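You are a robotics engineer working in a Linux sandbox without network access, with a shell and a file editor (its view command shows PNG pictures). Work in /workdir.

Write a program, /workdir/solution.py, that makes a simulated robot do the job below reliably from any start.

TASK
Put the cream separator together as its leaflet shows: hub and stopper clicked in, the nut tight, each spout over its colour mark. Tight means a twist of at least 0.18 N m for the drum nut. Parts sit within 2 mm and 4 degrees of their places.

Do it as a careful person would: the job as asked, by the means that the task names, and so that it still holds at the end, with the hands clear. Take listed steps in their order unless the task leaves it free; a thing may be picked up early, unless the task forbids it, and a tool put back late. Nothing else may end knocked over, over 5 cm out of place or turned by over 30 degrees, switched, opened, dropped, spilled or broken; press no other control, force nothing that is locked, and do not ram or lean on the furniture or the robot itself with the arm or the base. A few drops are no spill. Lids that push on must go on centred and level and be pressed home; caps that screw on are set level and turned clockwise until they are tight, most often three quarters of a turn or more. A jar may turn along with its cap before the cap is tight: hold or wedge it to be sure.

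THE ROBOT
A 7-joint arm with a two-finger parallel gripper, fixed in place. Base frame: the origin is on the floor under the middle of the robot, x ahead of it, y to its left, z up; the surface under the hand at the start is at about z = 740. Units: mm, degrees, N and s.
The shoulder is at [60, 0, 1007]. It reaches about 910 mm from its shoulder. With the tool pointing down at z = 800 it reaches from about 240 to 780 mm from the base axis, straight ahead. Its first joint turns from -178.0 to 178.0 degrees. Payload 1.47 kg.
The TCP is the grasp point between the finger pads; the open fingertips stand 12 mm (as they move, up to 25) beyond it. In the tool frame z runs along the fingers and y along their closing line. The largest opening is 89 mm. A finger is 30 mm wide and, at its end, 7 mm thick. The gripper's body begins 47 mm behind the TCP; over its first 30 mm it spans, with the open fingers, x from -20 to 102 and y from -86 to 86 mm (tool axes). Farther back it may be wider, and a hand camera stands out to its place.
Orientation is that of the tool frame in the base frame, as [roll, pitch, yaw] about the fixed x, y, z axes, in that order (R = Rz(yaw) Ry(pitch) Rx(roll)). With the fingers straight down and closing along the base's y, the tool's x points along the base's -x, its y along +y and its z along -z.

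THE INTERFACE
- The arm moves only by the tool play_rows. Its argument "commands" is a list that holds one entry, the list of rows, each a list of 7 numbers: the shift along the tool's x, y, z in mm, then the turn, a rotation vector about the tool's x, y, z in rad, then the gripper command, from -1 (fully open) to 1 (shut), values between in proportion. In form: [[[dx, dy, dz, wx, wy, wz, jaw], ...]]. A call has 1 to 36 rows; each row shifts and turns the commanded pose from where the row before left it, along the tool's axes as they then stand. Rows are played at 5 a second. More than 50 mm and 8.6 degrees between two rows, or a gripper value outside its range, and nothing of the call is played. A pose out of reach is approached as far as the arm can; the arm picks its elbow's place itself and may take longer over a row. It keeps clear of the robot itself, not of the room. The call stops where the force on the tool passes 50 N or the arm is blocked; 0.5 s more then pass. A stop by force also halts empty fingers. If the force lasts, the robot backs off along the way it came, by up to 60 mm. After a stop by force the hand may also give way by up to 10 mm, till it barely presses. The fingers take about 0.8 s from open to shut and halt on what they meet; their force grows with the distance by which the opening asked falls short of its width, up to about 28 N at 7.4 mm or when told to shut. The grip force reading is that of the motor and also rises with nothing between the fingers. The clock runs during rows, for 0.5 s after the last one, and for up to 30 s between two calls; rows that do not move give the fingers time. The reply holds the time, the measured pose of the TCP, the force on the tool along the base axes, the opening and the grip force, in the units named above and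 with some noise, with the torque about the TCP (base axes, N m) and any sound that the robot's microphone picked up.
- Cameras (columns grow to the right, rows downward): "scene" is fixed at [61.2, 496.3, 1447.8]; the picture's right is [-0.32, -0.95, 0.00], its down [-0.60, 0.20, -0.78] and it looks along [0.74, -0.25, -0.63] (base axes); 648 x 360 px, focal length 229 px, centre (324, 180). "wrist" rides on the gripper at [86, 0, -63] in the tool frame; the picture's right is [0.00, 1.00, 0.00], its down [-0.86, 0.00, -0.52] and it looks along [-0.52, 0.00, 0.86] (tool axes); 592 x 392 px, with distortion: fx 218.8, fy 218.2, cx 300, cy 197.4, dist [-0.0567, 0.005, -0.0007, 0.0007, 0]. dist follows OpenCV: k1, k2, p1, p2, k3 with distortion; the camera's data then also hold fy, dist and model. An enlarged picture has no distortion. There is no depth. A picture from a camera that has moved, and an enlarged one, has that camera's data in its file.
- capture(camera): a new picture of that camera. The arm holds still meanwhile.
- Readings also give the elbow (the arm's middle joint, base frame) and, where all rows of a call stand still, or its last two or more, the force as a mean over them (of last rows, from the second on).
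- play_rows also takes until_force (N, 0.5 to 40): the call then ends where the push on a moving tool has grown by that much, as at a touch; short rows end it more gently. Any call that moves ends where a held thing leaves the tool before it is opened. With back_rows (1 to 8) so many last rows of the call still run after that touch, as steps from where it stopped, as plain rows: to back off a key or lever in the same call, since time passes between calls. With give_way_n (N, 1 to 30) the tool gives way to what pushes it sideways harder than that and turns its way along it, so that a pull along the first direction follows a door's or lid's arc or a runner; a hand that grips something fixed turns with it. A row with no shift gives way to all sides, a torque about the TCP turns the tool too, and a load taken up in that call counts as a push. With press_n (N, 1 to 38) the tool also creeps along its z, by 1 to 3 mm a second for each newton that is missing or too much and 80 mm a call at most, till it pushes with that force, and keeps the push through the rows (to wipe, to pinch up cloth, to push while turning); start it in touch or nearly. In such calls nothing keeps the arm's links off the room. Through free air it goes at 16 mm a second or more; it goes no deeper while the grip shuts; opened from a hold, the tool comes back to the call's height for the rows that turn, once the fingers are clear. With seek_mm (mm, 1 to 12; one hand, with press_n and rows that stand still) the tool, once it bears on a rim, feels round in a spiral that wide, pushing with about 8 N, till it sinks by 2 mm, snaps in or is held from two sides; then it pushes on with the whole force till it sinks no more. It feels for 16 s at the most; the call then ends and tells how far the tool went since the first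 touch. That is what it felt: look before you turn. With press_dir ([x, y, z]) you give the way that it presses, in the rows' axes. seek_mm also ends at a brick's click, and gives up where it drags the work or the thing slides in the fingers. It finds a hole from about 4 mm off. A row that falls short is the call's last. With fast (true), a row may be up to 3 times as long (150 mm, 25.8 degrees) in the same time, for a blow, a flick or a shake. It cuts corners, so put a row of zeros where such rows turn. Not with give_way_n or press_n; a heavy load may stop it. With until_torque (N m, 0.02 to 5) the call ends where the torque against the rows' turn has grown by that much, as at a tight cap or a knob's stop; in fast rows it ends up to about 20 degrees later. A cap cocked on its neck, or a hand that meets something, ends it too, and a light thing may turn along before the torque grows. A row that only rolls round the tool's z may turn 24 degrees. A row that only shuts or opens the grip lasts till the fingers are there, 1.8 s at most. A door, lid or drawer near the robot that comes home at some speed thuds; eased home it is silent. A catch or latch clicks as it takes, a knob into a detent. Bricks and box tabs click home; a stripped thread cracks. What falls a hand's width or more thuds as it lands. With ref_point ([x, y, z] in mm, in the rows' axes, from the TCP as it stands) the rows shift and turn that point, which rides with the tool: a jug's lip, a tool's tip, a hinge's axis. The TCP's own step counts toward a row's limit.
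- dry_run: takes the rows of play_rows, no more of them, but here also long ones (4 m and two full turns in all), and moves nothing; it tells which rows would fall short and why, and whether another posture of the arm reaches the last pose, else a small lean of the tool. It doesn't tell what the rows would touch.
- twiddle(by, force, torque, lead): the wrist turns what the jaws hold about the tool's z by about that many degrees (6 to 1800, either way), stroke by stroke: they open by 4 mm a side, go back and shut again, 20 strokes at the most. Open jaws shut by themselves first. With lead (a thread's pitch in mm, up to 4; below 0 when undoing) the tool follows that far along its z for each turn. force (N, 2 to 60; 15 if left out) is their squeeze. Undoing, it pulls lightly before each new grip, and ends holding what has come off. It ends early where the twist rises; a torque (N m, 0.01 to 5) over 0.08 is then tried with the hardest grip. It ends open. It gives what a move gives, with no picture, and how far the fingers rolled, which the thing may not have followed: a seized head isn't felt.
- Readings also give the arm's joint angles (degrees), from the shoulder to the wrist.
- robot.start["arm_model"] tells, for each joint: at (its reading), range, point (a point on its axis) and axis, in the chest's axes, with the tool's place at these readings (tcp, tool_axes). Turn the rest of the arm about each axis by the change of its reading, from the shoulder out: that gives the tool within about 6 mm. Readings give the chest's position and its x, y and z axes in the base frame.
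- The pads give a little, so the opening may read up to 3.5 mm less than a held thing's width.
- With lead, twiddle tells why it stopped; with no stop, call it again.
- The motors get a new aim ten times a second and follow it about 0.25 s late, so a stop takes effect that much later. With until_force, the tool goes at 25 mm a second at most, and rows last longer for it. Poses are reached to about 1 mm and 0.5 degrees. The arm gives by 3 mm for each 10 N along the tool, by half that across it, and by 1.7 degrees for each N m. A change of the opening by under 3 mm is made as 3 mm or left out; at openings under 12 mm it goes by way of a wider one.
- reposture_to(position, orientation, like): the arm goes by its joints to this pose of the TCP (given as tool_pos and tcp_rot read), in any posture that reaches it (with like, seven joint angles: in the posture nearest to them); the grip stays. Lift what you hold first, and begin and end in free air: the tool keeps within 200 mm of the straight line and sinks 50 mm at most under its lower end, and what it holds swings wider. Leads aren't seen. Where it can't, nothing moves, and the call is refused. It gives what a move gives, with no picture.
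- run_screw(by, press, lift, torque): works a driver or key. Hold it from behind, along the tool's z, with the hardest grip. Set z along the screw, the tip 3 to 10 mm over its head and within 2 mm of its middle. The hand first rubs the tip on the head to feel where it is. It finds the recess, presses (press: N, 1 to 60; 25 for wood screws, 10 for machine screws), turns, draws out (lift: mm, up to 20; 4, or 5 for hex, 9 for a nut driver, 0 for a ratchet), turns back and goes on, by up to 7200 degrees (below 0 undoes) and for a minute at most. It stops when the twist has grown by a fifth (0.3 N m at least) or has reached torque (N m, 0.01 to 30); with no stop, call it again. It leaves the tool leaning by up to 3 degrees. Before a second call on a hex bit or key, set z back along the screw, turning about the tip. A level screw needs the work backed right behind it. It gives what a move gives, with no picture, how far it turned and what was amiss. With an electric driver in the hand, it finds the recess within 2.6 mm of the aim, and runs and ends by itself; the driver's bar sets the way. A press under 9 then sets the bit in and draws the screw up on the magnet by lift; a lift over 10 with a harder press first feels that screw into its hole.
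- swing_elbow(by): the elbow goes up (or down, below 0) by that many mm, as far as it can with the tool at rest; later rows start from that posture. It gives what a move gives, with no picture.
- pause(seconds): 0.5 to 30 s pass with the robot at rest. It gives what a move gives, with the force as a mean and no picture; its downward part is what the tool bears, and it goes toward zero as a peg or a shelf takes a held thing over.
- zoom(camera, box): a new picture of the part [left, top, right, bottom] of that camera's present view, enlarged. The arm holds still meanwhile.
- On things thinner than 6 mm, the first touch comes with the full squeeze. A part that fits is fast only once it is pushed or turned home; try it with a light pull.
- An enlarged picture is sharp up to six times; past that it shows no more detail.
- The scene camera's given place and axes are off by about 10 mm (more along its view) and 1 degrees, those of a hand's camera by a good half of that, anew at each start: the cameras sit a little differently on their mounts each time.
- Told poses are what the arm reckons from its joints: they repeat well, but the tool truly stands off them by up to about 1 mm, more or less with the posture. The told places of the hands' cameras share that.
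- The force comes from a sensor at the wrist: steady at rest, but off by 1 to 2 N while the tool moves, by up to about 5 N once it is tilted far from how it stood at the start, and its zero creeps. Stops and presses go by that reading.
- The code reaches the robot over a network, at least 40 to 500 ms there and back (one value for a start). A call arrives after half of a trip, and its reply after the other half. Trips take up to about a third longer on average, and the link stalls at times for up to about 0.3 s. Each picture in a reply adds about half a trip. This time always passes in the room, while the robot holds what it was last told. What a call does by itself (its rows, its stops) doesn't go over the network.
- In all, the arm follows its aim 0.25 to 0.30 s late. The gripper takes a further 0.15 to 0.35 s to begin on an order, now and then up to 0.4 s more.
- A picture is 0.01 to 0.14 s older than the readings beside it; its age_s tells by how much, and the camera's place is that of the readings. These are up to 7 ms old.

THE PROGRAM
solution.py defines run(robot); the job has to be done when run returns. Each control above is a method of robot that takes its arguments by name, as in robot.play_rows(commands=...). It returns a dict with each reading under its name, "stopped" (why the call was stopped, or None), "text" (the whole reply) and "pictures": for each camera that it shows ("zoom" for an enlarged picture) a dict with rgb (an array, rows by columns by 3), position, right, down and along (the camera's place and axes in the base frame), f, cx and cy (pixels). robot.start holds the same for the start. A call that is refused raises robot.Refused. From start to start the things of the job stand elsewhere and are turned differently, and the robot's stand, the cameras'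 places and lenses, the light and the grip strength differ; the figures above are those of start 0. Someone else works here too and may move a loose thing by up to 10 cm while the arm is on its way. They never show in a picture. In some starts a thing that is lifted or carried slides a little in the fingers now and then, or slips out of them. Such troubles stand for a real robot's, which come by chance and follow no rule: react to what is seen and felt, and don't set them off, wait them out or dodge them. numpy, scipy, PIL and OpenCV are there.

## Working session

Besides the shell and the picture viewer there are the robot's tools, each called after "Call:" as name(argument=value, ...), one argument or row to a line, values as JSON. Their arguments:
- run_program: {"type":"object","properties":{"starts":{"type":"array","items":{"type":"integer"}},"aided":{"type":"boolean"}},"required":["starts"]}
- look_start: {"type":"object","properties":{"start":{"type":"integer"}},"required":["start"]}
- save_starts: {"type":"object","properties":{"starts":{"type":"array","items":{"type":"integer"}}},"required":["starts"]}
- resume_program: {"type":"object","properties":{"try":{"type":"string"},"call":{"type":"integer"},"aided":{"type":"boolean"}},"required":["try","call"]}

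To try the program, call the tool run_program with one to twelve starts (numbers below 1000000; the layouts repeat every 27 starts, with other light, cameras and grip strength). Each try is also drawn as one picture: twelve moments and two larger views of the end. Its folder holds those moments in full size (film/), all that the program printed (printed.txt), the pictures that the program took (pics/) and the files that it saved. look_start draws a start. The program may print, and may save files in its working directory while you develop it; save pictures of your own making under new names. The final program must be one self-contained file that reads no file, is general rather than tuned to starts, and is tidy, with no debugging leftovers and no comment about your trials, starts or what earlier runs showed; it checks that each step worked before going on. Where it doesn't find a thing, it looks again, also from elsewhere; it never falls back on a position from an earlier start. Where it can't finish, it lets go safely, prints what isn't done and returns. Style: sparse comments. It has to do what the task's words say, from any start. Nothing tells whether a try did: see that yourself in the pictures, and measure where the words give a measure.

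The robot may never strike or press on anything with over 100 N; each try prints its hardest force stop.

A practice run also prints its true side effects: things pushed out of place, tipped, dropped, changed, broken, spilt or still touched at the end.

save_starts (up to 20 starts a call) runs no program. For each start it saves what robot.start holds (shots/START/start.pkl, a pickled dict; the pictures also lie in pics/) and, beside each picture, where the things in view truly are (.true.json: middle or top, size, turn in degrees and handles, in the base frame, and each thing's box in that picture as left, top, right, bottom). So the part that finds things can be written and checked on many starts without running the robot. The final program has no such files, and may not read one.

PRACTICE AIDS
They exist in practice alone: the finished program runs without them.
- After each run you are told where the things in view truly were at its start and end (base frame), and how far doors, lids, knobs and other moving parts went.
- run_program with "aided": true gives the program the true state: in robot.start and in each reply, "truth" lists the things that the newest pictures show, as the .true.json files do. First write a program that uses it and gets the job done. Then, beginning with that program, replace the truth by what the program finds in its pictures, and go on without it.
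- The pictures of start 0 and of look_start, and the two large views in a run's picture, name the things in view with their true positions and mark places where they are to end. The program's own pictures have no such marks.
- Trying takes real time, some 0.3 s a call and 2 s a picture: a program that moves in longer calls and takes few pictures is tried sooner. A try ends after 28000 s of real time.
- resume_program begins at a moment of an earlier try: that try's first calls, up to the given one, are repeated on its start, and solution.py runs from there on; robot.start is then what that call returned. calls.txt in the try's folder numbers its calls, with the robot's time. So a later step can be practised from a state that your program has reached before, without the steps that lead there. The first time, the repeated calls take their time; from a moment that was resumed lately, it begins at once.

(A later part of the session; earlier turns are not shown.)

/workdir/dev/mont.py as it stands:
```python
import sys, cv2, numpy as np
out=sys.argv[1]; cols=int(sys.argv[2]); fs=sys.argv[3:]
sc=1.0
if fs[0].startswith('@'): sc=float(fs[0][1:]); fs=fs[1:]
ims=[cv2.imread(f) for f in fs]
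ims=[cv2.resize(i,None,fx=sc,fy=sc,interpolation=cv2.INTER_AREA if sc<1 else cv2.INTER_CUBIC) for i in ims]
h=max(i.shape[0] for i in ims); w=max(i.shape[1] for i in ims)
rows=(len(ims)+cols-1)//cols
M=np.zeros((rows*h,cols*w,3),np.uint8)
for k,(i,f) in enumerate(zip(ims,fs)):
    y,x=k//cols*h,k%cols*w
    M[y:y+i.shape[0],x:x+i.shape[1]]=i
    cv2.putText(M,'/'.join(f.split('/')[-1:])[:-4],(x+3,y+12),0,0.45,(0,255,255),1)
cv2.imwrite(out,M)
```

View /tmp/m0.png

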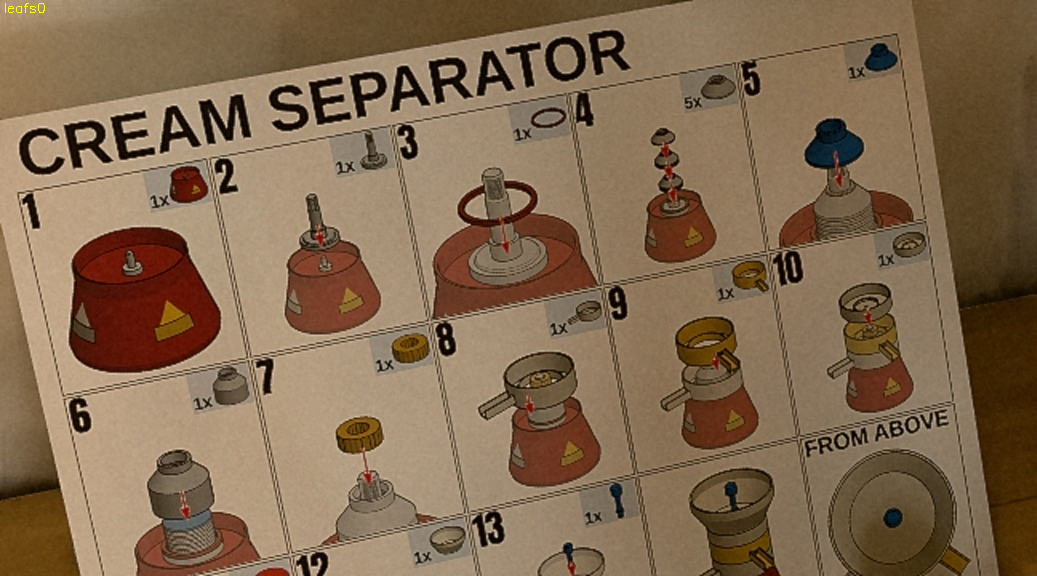

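View /tmp/m1.png

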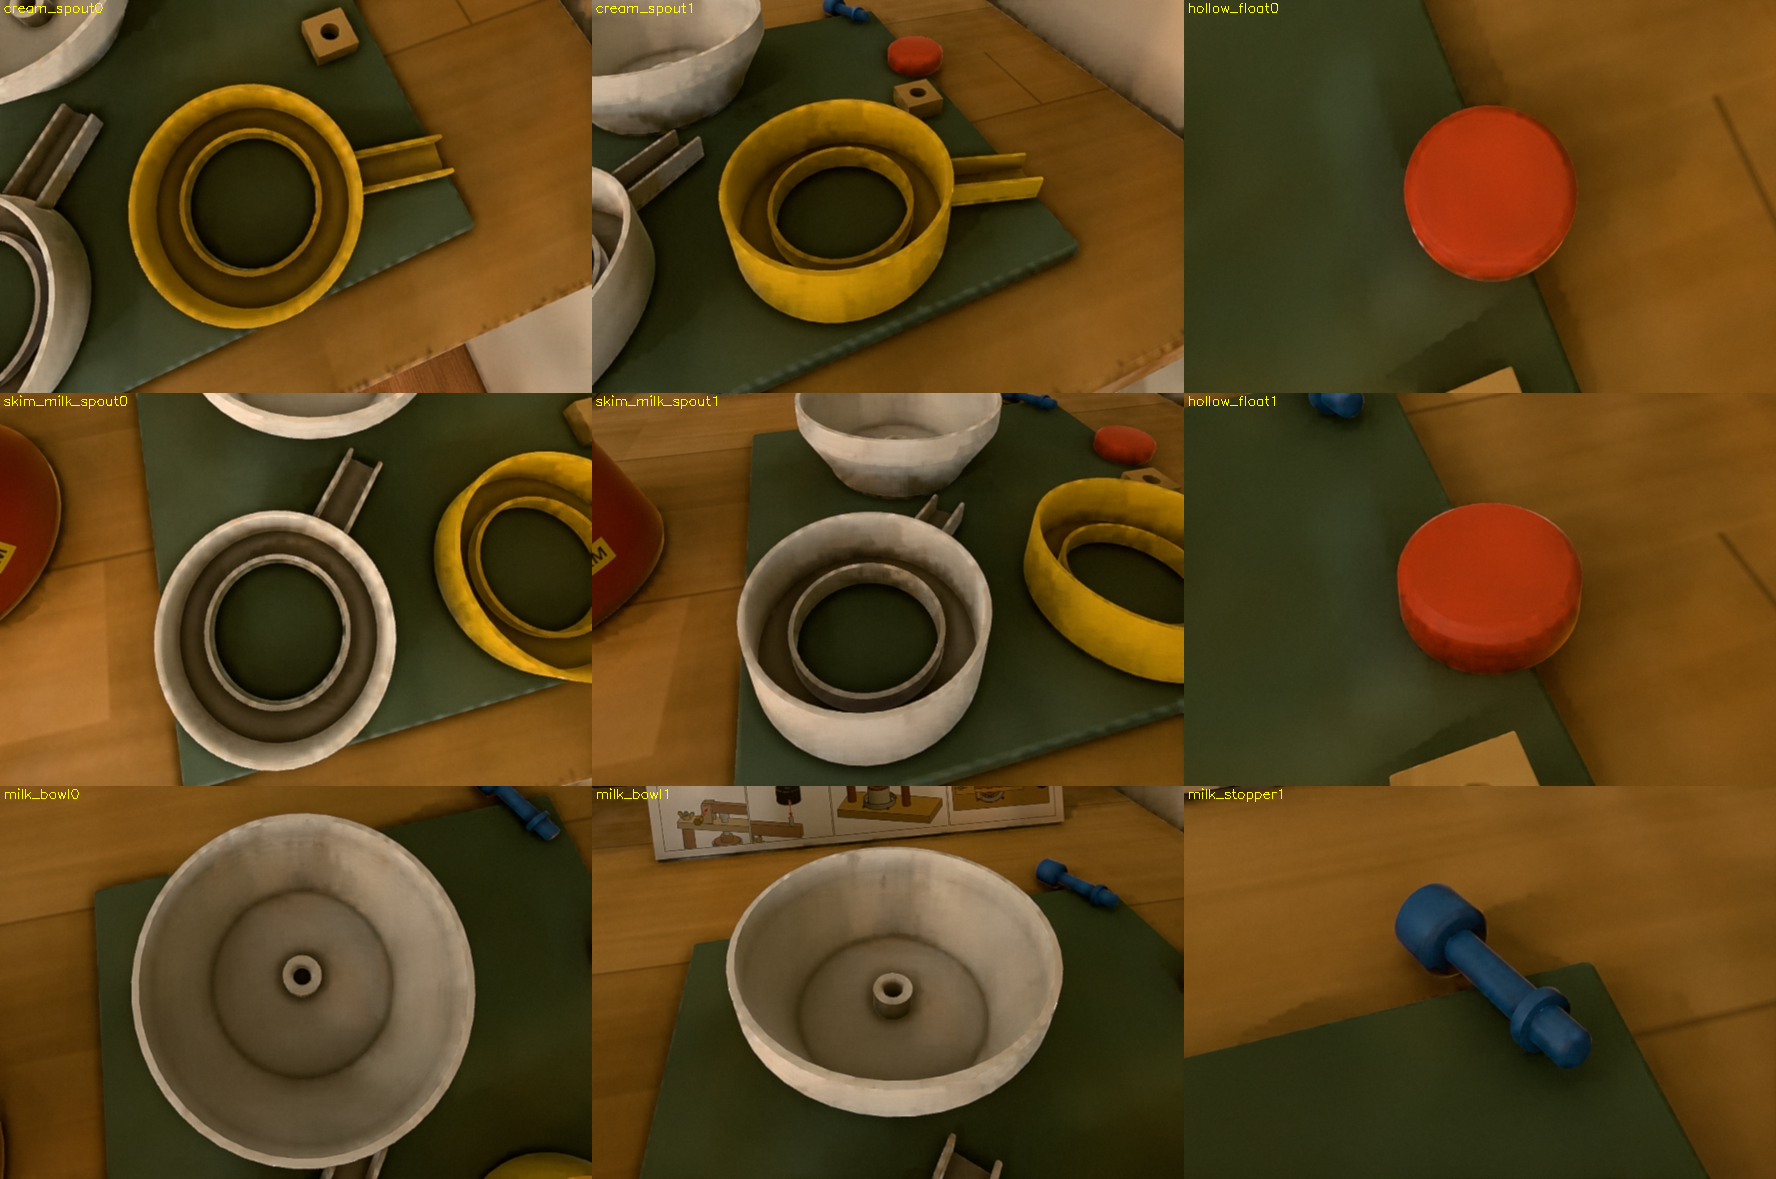

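View /tmp/m2.png

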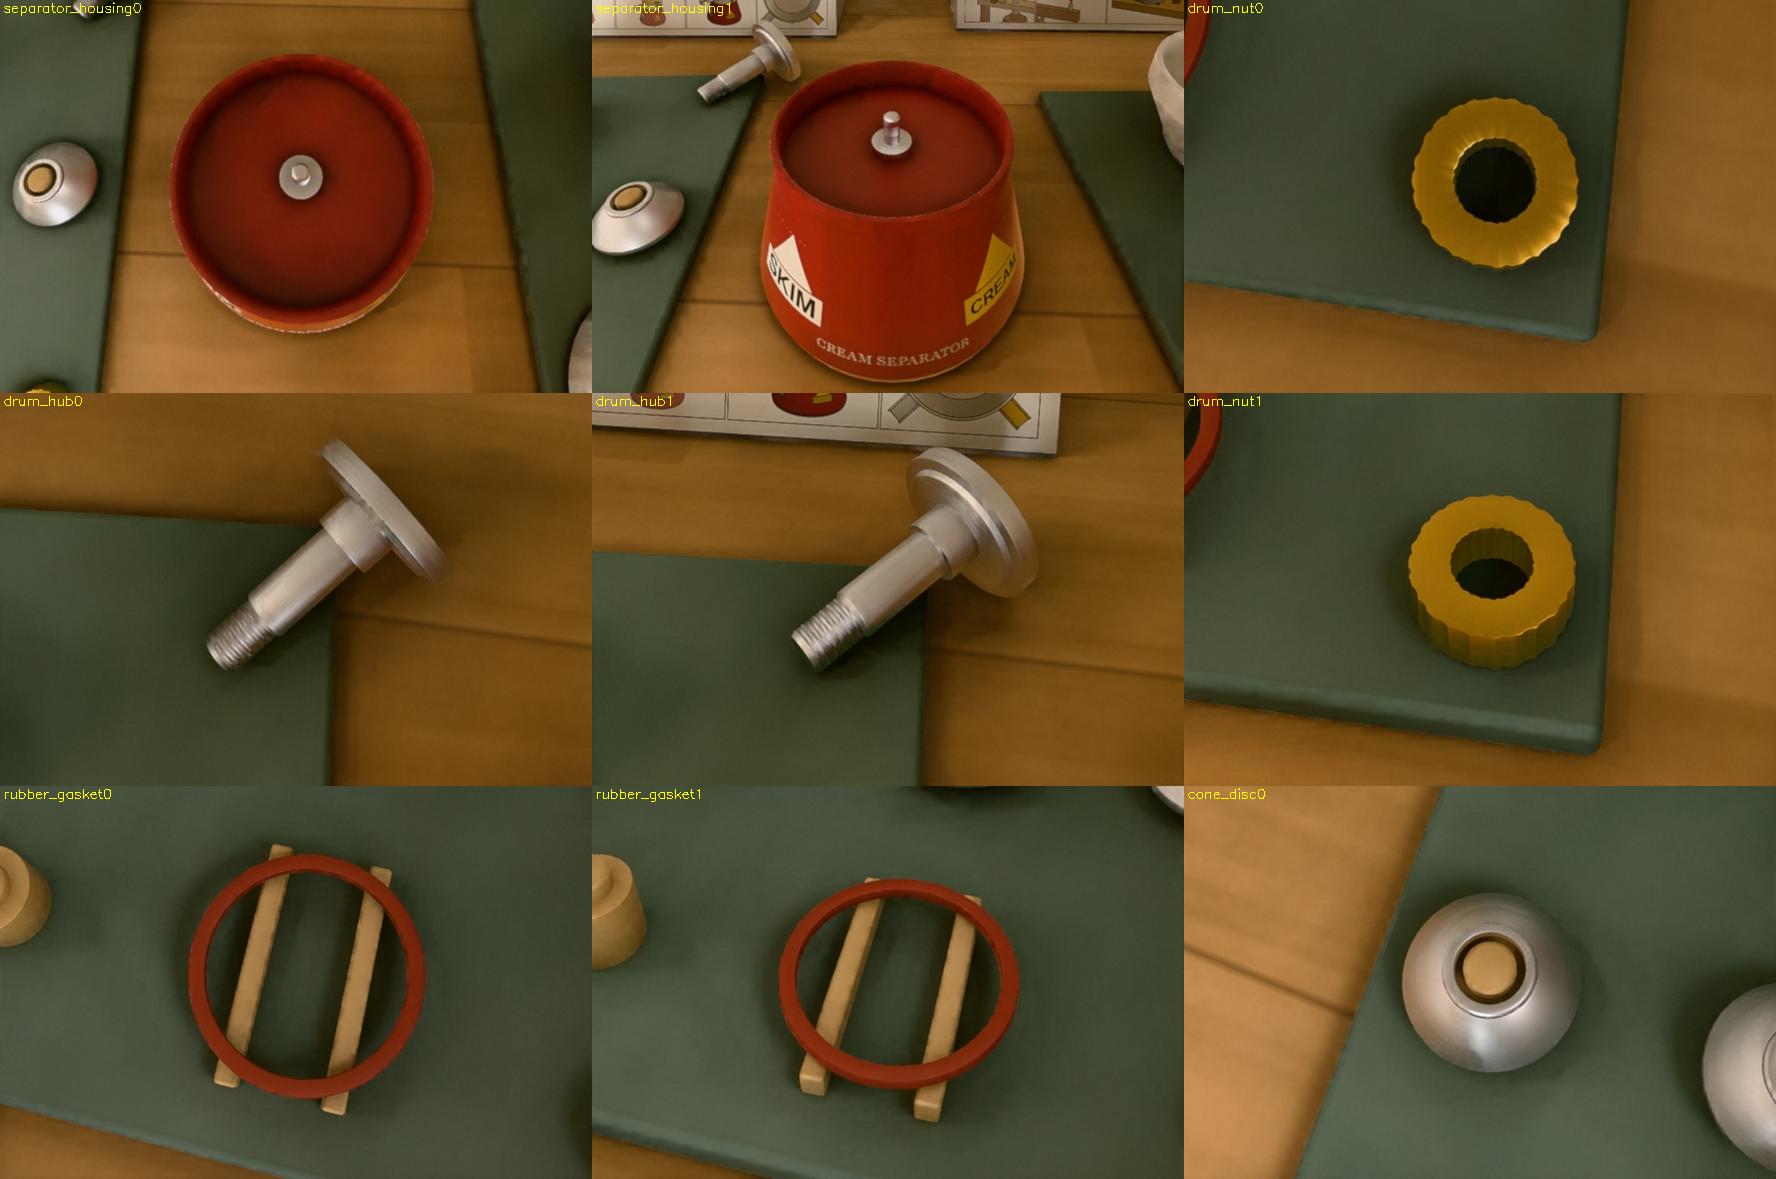

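View /tmp/m3.png

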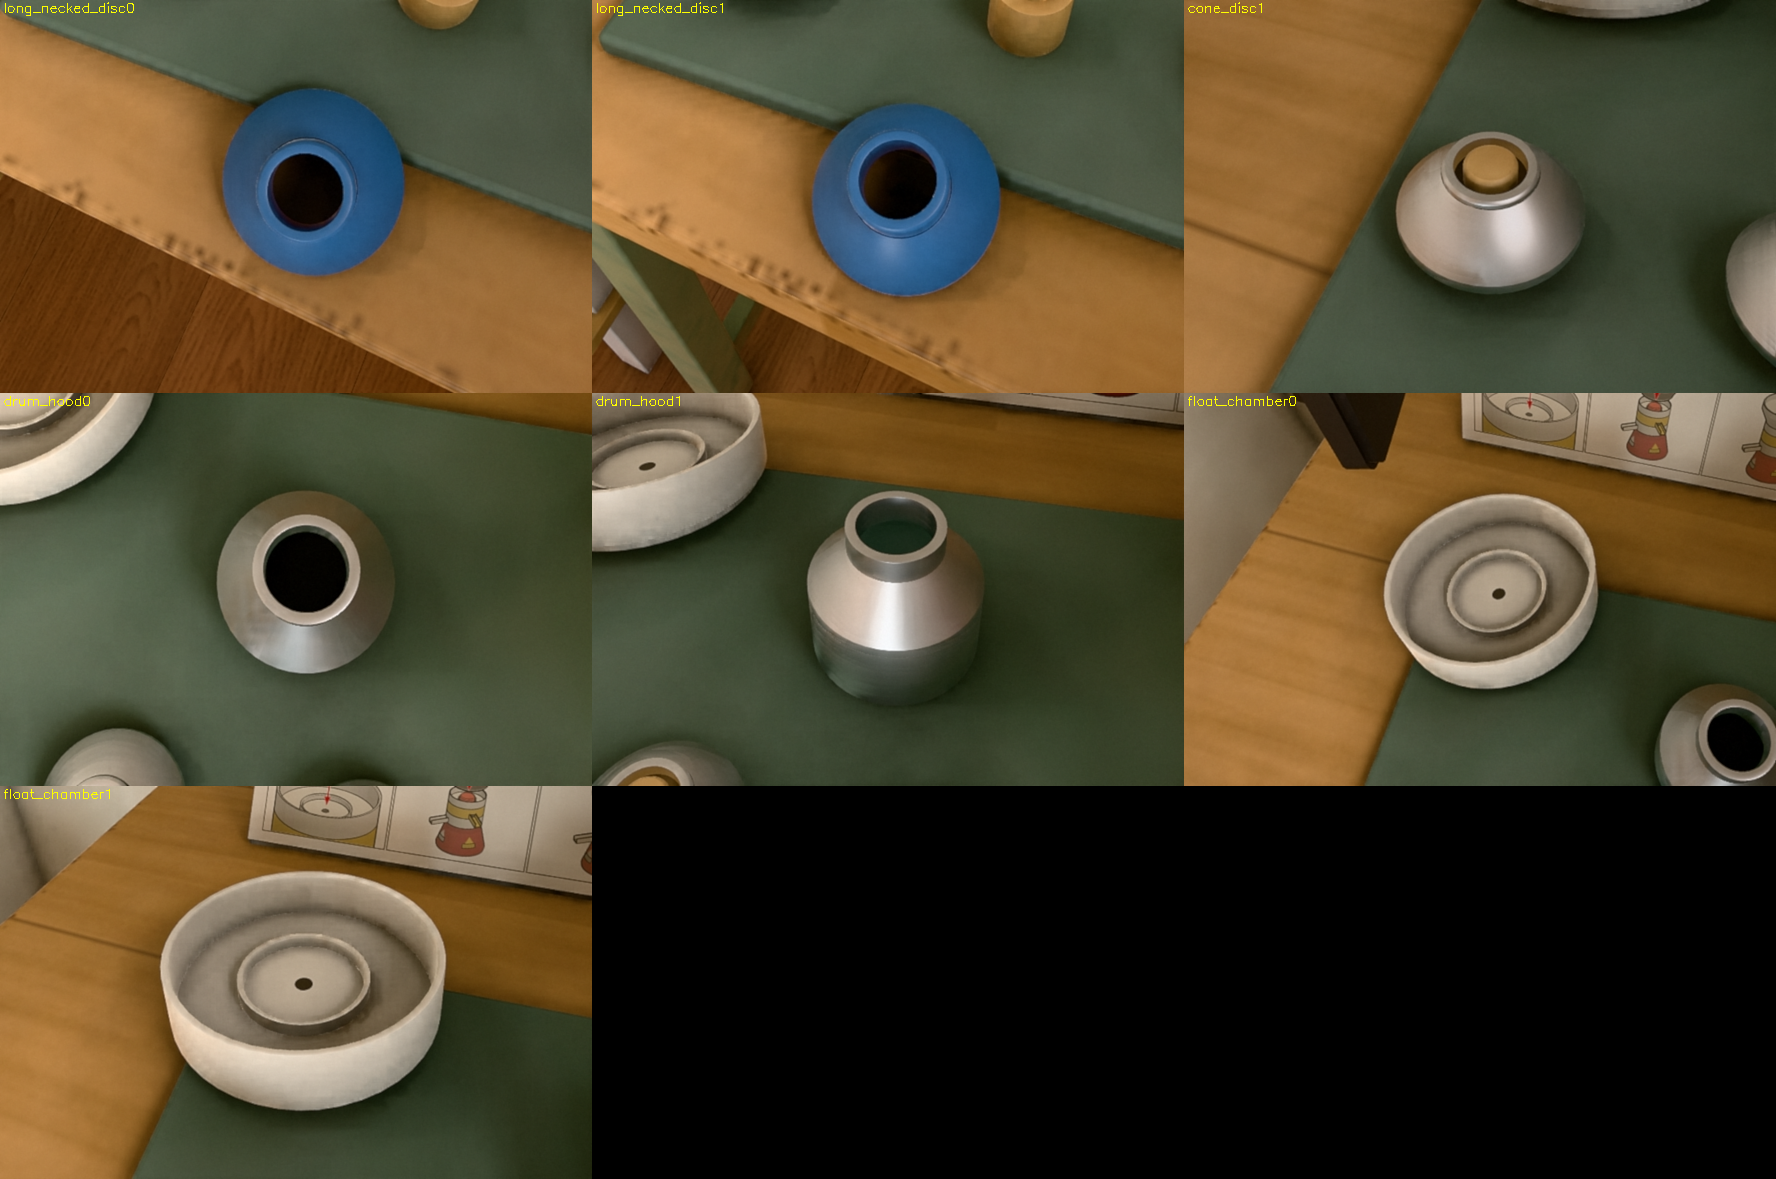

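```bash
cd /workdir; cat > summ.py <<'E'
import json,pickle,sys,numpy as np,collections
A=collections.defaultdict(list)
for s in range(0,27):
    d=pickle.load(open(f'shots/{s}/start.pkl','rb'))
    t=json.load(open(f'shots/{s}/pics/000_scene.true.json'))['things']+json.load(open(f'shots/{s}/pics/000_wrist.true.json'))['things']
    seen=set()
    for x in t:
        k=(x['name'],tuple(x['centre']))
        if k in seen: continue
        seen.add(k); A[x['name']].append((s,x))
    print(s,d['tool_pos'],d['tcp_rot'],d['joint angles'],len(seen))
for n,l in A.items():
    print(n,l[0][1]['size'],len(l))
    if n!='cone disc':
        print('   ',' '.join('%d:r%d,a%d,z%d,t%d'%(s,np.hypot(x['centre'][0]-60,x['centre'][1]),np.degrees(np.arctan2(x['centre'][1],x['centre'][0]-60)),x['centre'][2],x['tilt'])+(',y%d'%x['yaw'] if 'hous' in n else '') for s,x in l))
    else:
        print(collections.Counter((int(x['centre'][2]),x['tilt']) for s,x in l))
E
python3 summ.py; python3 dev/mont.py /tmp/m.png 4 @0.75 shots/{2,3,4,5,6,7,8,9,10,11,12,13,14,15,16,17,18,19,20,21}/pics/000_scene.png
```

```text
0 [380.2, -312.8, 1080.4] [179.9, -0.1, -180.0] [-21.3, -6.4, -21.5, 104.8, -2.3, 81.3, 137.7] 16
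1 [348.8, 304.4, 1102.9] [179.9, 0.1, 180.0] [44.0, -11.1, 2.2, 106.5, 0.4, 84.5, -133.9] 16
2 [418.2, -273.2, 1049.3] [-180.0, -0.1, 180.0] [-39.8, -5.5, 2.4, 109.5, 0.2, 76.2, 142.5] 16
3 [374.0, 272.7, 1092.8] [180.0, 0.0, -180.0] [44.2, -12.0, -2.9, 109.1, -0.7, 83.0, -138.5] 16
4 [352.6, 300.1, 1104.1] [-180.0, 0.0, 179.8] [43.1, -11.2, 2.4, 106.3, 0.5, 84.8, -134.5] 16
5 [385.0, 71.1, 1064.1] [-180.0, -0.1, 180.0] [77.9, -46.2, -43.9, 125.6, -29.9, 91.2, -136.4] 16
6 [368.7, 386.4, 1113.7] [180.0, 0.0, 180.0] [50.6, 4.1, 0.8, 87.9, -0.1, 87.9, -128.5] 16
7 [354.7, 399.2, 1094.5] [180.0, 0.0, -180.0] [52.9, 3.8, 0.7, 91.5, -0.1, 84.7, -126.4] 16
8 [246.5, 325.0, 1043.3] [180.0, 0.0, -179.9] [60.6, -20.3, -0.4, 124.6, -0.2, 75.6, -119.8] 16
9 [191.5, 428.6, 1018.5] [180.0, 0.0, -180.0] [70.4, -5.7, 2.4, 114.7, 0.3, 71.0, -107.3] 16
10 [317.7, 359.9, 1038.2] [-180.0, 0.1, 179.9] [53.5, -7.1, 0.8, 113.1, 0.1, 74.0, -125.6] 16
11 [457.6, 44.7, 1099.8] [-180.0, 0.0, 180.0] [85.0, -35.9, -55.9, 108.8, -29.1, 92.9, -146.8] 16
12 [388.2, -3.7, 1069.1] [-179.9, 0.0, 179.9] [74.4, -53.8, -45.9, 124.5, -35.8, 97.5, -142.1] 16
13 [440.9, 301.4, 1017.0] [180.0, -0.1, 180.0] [35.3, 1.6, 3.1, 106.8, 0.0, 71.7, -141.6] 16
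14 [26.2, 425.1, 1045.9] [180.0, 0.0, -179.9] [92.9, -10.3, 1.5, 114.9, 0.3, 75.3, -85.8] 16
15 [390.5, 248.5, 1060.0] [-180.0, 0.0, 180.0] [43.2, -12.9, -5.5, 115.1, -1.3, 77.7, -141.9] 16
16 [399.4, -342.1, 1082.6] [180.0, 0.0, 180.0] [-43.6, 0.7, -1.6, 97.2, 0.0, 82.2, 134.7] 16
17 [446.3, 242.2, 1089.0] [180.0, 0.0, -179.9] [32.0, -4.3, 0.0, 101.7, 0.0, 82.6, -148.0] 16
18 [461.1, 125.8, 1018.9] [180.0, 0.0, -180.0] [95.4, -31.9, -63.7, 118.6, -28.9, 78.4, -138.2] 16
19 [393.3, 360.8, 1060.3] [-179.9, -0.1, 179.8] [47.2, 2.4, 0.0, 98.8, 0.0, 79.0, -132.5] 16
20 [384.8, -194.0, 1106.3] [180.0, 0.0, -180.0] [-38.2, -19.0, 6.0, 113.2, 1.9, 85.7, 147.3] 16
21 [270.2, 372.3, 1060.2] [180.0, 0.0, -180.0] [60.7, -10.0, -0.1, 112.4, 0.0, 77.7, -119.4] 16
22 [432.7, -164.7, 1027.5] [179.9, -0.1, 180.0] [-42.3, -14.3, 16.5, 121.3, 4.3, 72.6, 152.5] 16
23 [146.1, 337.3, 1032.2] [179.9, -0.2, 179.9] [76.3, -25.5, -0.7, 130.7, 0.0, 74.8, -104.2] 16
24 [443.4, 297.6, 1020.2] [180.0, 0.0, 179.9] [34.7, 1.4, 3.1, 106.5, -0.1, 72.1, -142.1] 16
25 [403.7, -210.7, 1046.6] [-180.0, 0.0, -179.8] [-39.5, -14.9, 7.1, 119.2, 1.8, 75.6, 146.7] 16
26 [371.4, 124.0, 1055.9] [-180.0, 0.0, 180.0] [65.8, -35.2, -32.8, 128.0, -18.3, 82.9, -139.7] 16
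separator housing [152.0, 153.0, 100.0] 27
    0:r440,a2,z790,t0,y-88 1:r457,a-4,z790,t0,y-91 2:r431,a-4,z790,t0,y-90 3:r524,a46,z790,t0,y50 4:r480,a2,z790,t0,y-87 5:r457,a59,z790,t0,y-41 6:r533,a6,z790,t0,y-90 7:r489,a58,z790,t0,y-44 8:r499,a40,z790,t0,y-45 9:r501,a51,z790,t0,y-45 10:r430,a1,z790,t0,y-90 11:r402,a8,z790,t0,y-92 12:r502,a13,z790,t0,y-91 13:r521,a46,z790,t0,y-44 14:r439,a53,z790,t0,y-38 15:r497,a45,z790,t0,y-45 16:r381,a-5,z790,t0,y-90 17:r567,a41,z790,t0,y-45 18:r484,a9,z790,t0,y85 19:r386,a2,z790,t0,y-89 20:r375,a-4,z790,t0,y-88 21:r350,a8,z790,t0,y-84 22:r367,a4,z790,t0,y-177 23:r550,a50,z790,t0,y-45 24:r479,a14,z790,t0,y-86 25:r355,a-11,z790,t0,y-91 26:r447,a45,z790,t0,y-45
rubber gasket [62.0, 62.0, 4.0] 27
    0:r419,a37,z760,t0 1:r391,a32,z760,t0 2:r398,a32,z760,t0 3:r460,a78,z760,t0 4:r452,a34,z760,t0 5:r493,a88,z760,t0 6:r529,a36,z760,t0 7:r533,a86,z760,t0 8:r444,a70,z760,t0 9:r488,a81,z760,t0 10:r456,a36,z760,t0 11:r439,a42,z760,t0 12:r510,a42,z760,t0 13:r451,a76,z760,t0 14:r448,a85,z760,t0 15:r462,a76,z760,t0 16:r337,a37,z760,t0 17:r499,a69,z760,t0 18:r474,a38,z760,t0 19:r363,a44,z760,t0 20:r336,a36,z760,t0 21:r433,a42,z760,t0 22:r369,a41,z760,t0 23:r553,a78,z760,t0 24:r485,a45,z760,t0 25:r311,a28,z760,t0 26:r403,a82,z760,t0
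cone disc [50.0, 50.0, 18.0] 134
Counter({(759, 0): 55, (767, 0): 49, (755, 16): 5, (756, 16): 4, (757, 20): 4, (755, 15): 3, (754, 13): 3, (755, 14): 2, (758, 23): 2, (758, 22): 2, (757, 19): 2, (763, 10): 1, (756, 19): 1, (763, 9): 1})
long necked disc [50.0, 50.0, 24.0] 27
    0:r436,a53,z758,t15 1:r367,a42,z760,t20 2:r598,a29,z762,t0 3:r625,a72,z762,t0 4:r497,a37,z762,t0 5:r462,a94,z760,t22 6:r580,a43,z770,t0 7:r595,a92,z770,t0 8:r456,a84,z762,t0 9:r449,a86,z760,t22 10:r519,a43,z770,t0 11:r502,a49,z770,t0 12:r554,a52,z762,t0 13:r499,a84,z770,t0 14:r597,a82,z762,t0 15:r470,a85,z762,t0 16:r322,a47,z762,t0 17:r545,a77,z770,t0 18:r631,a48,z762,t0 19:r406,a57,z762,t0 20:r335,a52,z758,t15 21:r377,a46,z761,t23 22:r300,a40,z762,t0 23:r630,a79,z762,t0 24:r440,a51,z758,t15 25:r388,a45,z762,t0 26:r422,a90,z762,t0
drum hood [62.0, 62.0, 54.0] 27
    0:r596,a30,z777,t0 1:r610,a20,z777,t0 2:r489,a25,z777,t0 3:r698,a66,z777,t0 4:r651,a23,z777,t0 5:r741,a79,z777,t0 6:r794,a24,z773,t12 7:r705,a75,z777,t0 8:r719,a64,z775,t18 9:r734,a70,z777,t0 10:r661,a22,z777,t0 11:r671,a28,z777,t0 12:r662,a36,z777,t0 13:r714,a66,z775,t18 14:r648,a74,z777,t0 15:r539,a71,z777,t0 16:r539,a22,z777,t0 17:r713,a60,z777,t0 18:r716,a27,z777,t0 19:r526,a35,z777,t0 20:r525,a23,z777,t0 21:r610,a29,z777,t0 22:r550,a28,z777,t0 23:r801,a70,z777,t0 24:r690,a32,z777,t0 25:r562,a17,z777,t0 26:r652,a66,z774,t14
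skim milk spout [115.0, 170.0, 42.0] 27
    0:r409,a-28,z771,t0 1:r410,a-34,z771,t0 2:r409,a-34,z771,t0 3:r459,a19,z771,t0 4:r499,a-20,z771,t0 5:r388,a29,z771,t0 6:r496,a-15,z771,t0 7:r406,a35,z771,t0 8:r506,a17,z771,t0 9:r441,a23,z771,t0 10:r406,a-32,z771,t0 11:r387,a-16,z771,t0 12:r432,a-12,z771,t0 13:r462,a19,z771,t0 14:r404,a24,z771,t0 15:r490,a20,z771,t0 16:r391,a-35,z771,t0 17:r529,a18,z771,t0 18:r430,a-18,z771,t0 19:r348,a-31,z771,t0 20:r367,a-37,z771,t0 21:r431,a-27,z771,t0 22:r372,a-27,z771,t0 23:r475,a28,z771,t0 24:r411,a-10,z771,t0 25:r427,a-39,z771,t0 26:r413,a18,z771,t0
cream spout [115.0, 170.0, 42.0] 27
    0:r490,a-46,z771,t0 1:r499,a-52,z771,t0 2:r498,a-52,z771,t0 3:r529,a2,z771,t0 4:r523,a-39,z771,t0 5:r468,a0,z771,t0 6:r550,a-32,z771,t0 7:r485,a9,z771,t0 8:r573,a1,z771,t0 9:r510,a5,z771,t0 10:r505,a-49,z771,t0 11:r458,a-37,z771,t0 12:r459,a-33,z771,t0 13:r540,a3,z771,t0 14:r463,a4,z771,t0 15:r541,a3,z771,t0 16:r479,a-53,z771,t0 17:r589,a3,z771,t0 18:r488,a-37,z771,t0 19:r433,a-52,z771,t0 20:r467,a-55,z771,t0 21:r519,a-48,z765,t8 22:r440,a-48,z771,t0 23:r519,a10,z771,t0 24:r422,a-33,z771,t0 25:r642,a-57,z771,t0 26:r540,a-10,z766,t8
float chamber [115.0, 115.0, 32.0] 27
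    0:r721,a37,z765,t8 1:r701,a34,z764,t8 2:r708,a34,z764,t9 3:r758,a73,z765,t10 4:r740,a32,z766,t0 5:r807,a87,z763,t7 6:r851,a35,z764,t9 7:r802,a80,z766,t0 8:r776,a75,z762,t7 9:r831,a82,z762,t6 10:r743,a36,z766,t0 11:r769,a37,z763,t7 12:r812,a40,z765,t7 13:r750,a80,z764,t9 14:r754,a88,z764,t8 15:r708,a76,z766,t0 16:r639,a34,z765,t11 17:r779,a70,z766,t0 18:r791,a39,z763,t8 19:r659,a40,z765,t7 20:r647,a33,z765,t11 21:r730,a34,z764,t9 22:r636,a39,z766,t0 23:r825,a79,z766,t0 24:r786,a46,z765,t10 25:r662,a32,z762,t6 26:r725,a81,z763,t8
hollow float [48.0, 48.0, 16.0] 27
    0:r648,a-42,z758,t0 1:r646,a-49,z755,t20 2:r618,a-43,z758,t0 3:r781,a12,z756,t22 4:r777,a-32,z758,t0 5:r572,a19,z758,t0 6:r698,a-27,z758,t0 7:r713,a23,z756,t24 8:r743,a3,z754,t18 9:r751,a13,z756,t22 10:r719,a-31,z754,t17 11:r719,a-33,z754,t16 12:r623,a-32,z758,t0 13:r718,a11,z758,t0 14:r703,a17,z755,t20 15:r715,a10,z758,t0 16:r724,a-40,z756,t23 17:r739,a10,z758,t0 18:r739,a-28,z758,t0 19:r597,a-45,z758,t0 20:r635,a-49,z754,t18 21:r667,a-33,z758,t0 22:r705,a-38,z755,t22 23:r714,a11,z753,t14 24:r686,a-26,z757,t27 25:r700,a-43,z758,t0 26:r667,a9,z758,t0
milk bowl [160.0, 160.0, 66.0] 27
    0:r557,a-24,z783,t0 1:r584,a-22,z783,t0 2:r556,a-29,z783,t0 3:r671,a25,z783,t0 4:r706,a-21,z783,t0 5:r631,a34,z781,t10 6:r706,a-13,z783,t0 7:r673,a36,z782,t10 8:r711,a23,z783,t0 9:r591,a26,z783,t0 10:r549,a-26,z783,t0 11:r625,a-15,z783,t0 12:r664,a-11,z783,t0 13:r610,a23,z783,t0 14:r556,a26,z783,t0 15:r702,a22,z783,t0 16:r594,a-24,z783,t0 17:r680,a20,z783,t0 18:r581,a-16,z783,t0 19:r579,a-25,z783,t0 20:r579,a-20,z781,t9 21:r598,a-17,z783,t0 22:r523,a-25,z783,t0 23:r627,a28,z783,t0 24:r560,a-14,z783,t0 25:r613,a-31,z783,t0 26:r656,a23,z782,t10
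drum hub [62.0, 62.0, 80.0] 27
    0:r610,a15,z765,t100 1:r598,a10,z765,t100 2:r582,a11,z764,t100 3:r666,a59,z764,t115 4:r715,a10,z759,t108 5:r678,a68,z765,t100 6:r686,a21,z770,t108 7:r691,a68,z770,t108 8:r698,a53,z764,t116 9:r718,a63,z764,t116 10:r591,a16,z790,t0 11:r611,a19,z765,t100 12:r666,a21,z765,t100 13:r620,a59,z790,t0 14:r670,a60,z760,t108 15:r662,a55,z759,t108 16:r522,a13,z765,t100 17:r730,a49,z764,t116 18:r647,a15,z759,t108 19:r600,a11,z760,t108 20:r493,a13,z790,t0 21:r602,a21,z770,t108 22:r573,a15,z764,t116 23:r750,a63,z765,t100 24:r615,a26,z770,t108 25:r552,a10,z765,t100 26:r644,a52,z759,t108
drum nut [34.0, 34.0, 12.0] 27
    0:r353,a25,z756,t0 1:r298,a26,z752,t23 2:r331,a15,z755,t37 3:r367,a61,z746,t0 4:r352,a25,z754,t34 5:r439,a83,z756,t0 6:r452,a25,z756,t0 7:r401,a78,z751,t20 8:r416,a54,z756,t0 9:r415,a73,z756,t0 10:r374,a25,z756,t0 11:r329,a36,z752,t23 12:r418,a31,z752,t25 13:r375,a63,z756,t0 14:r350,a77,z756,t0 15:r403,a69,z756,t0 16:r256,a17,z755,t37 17:r466,a60,z756,t0 18:r374,a28,z756,t1 19:r280,a37,z756,t0 20:r229,a16,z751,t20 21:r386,a31,z756,t0 22:r281,a27,z756,t0 23:r470,a67,z753,t29 24:r383,a42,z753,t27 25:r281,a12,z756,t0 26:r367,a66,z756,t0
milk stopper [22.0, 22.0, 70.0] 1
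    13:r749,a17,z755,t98
```

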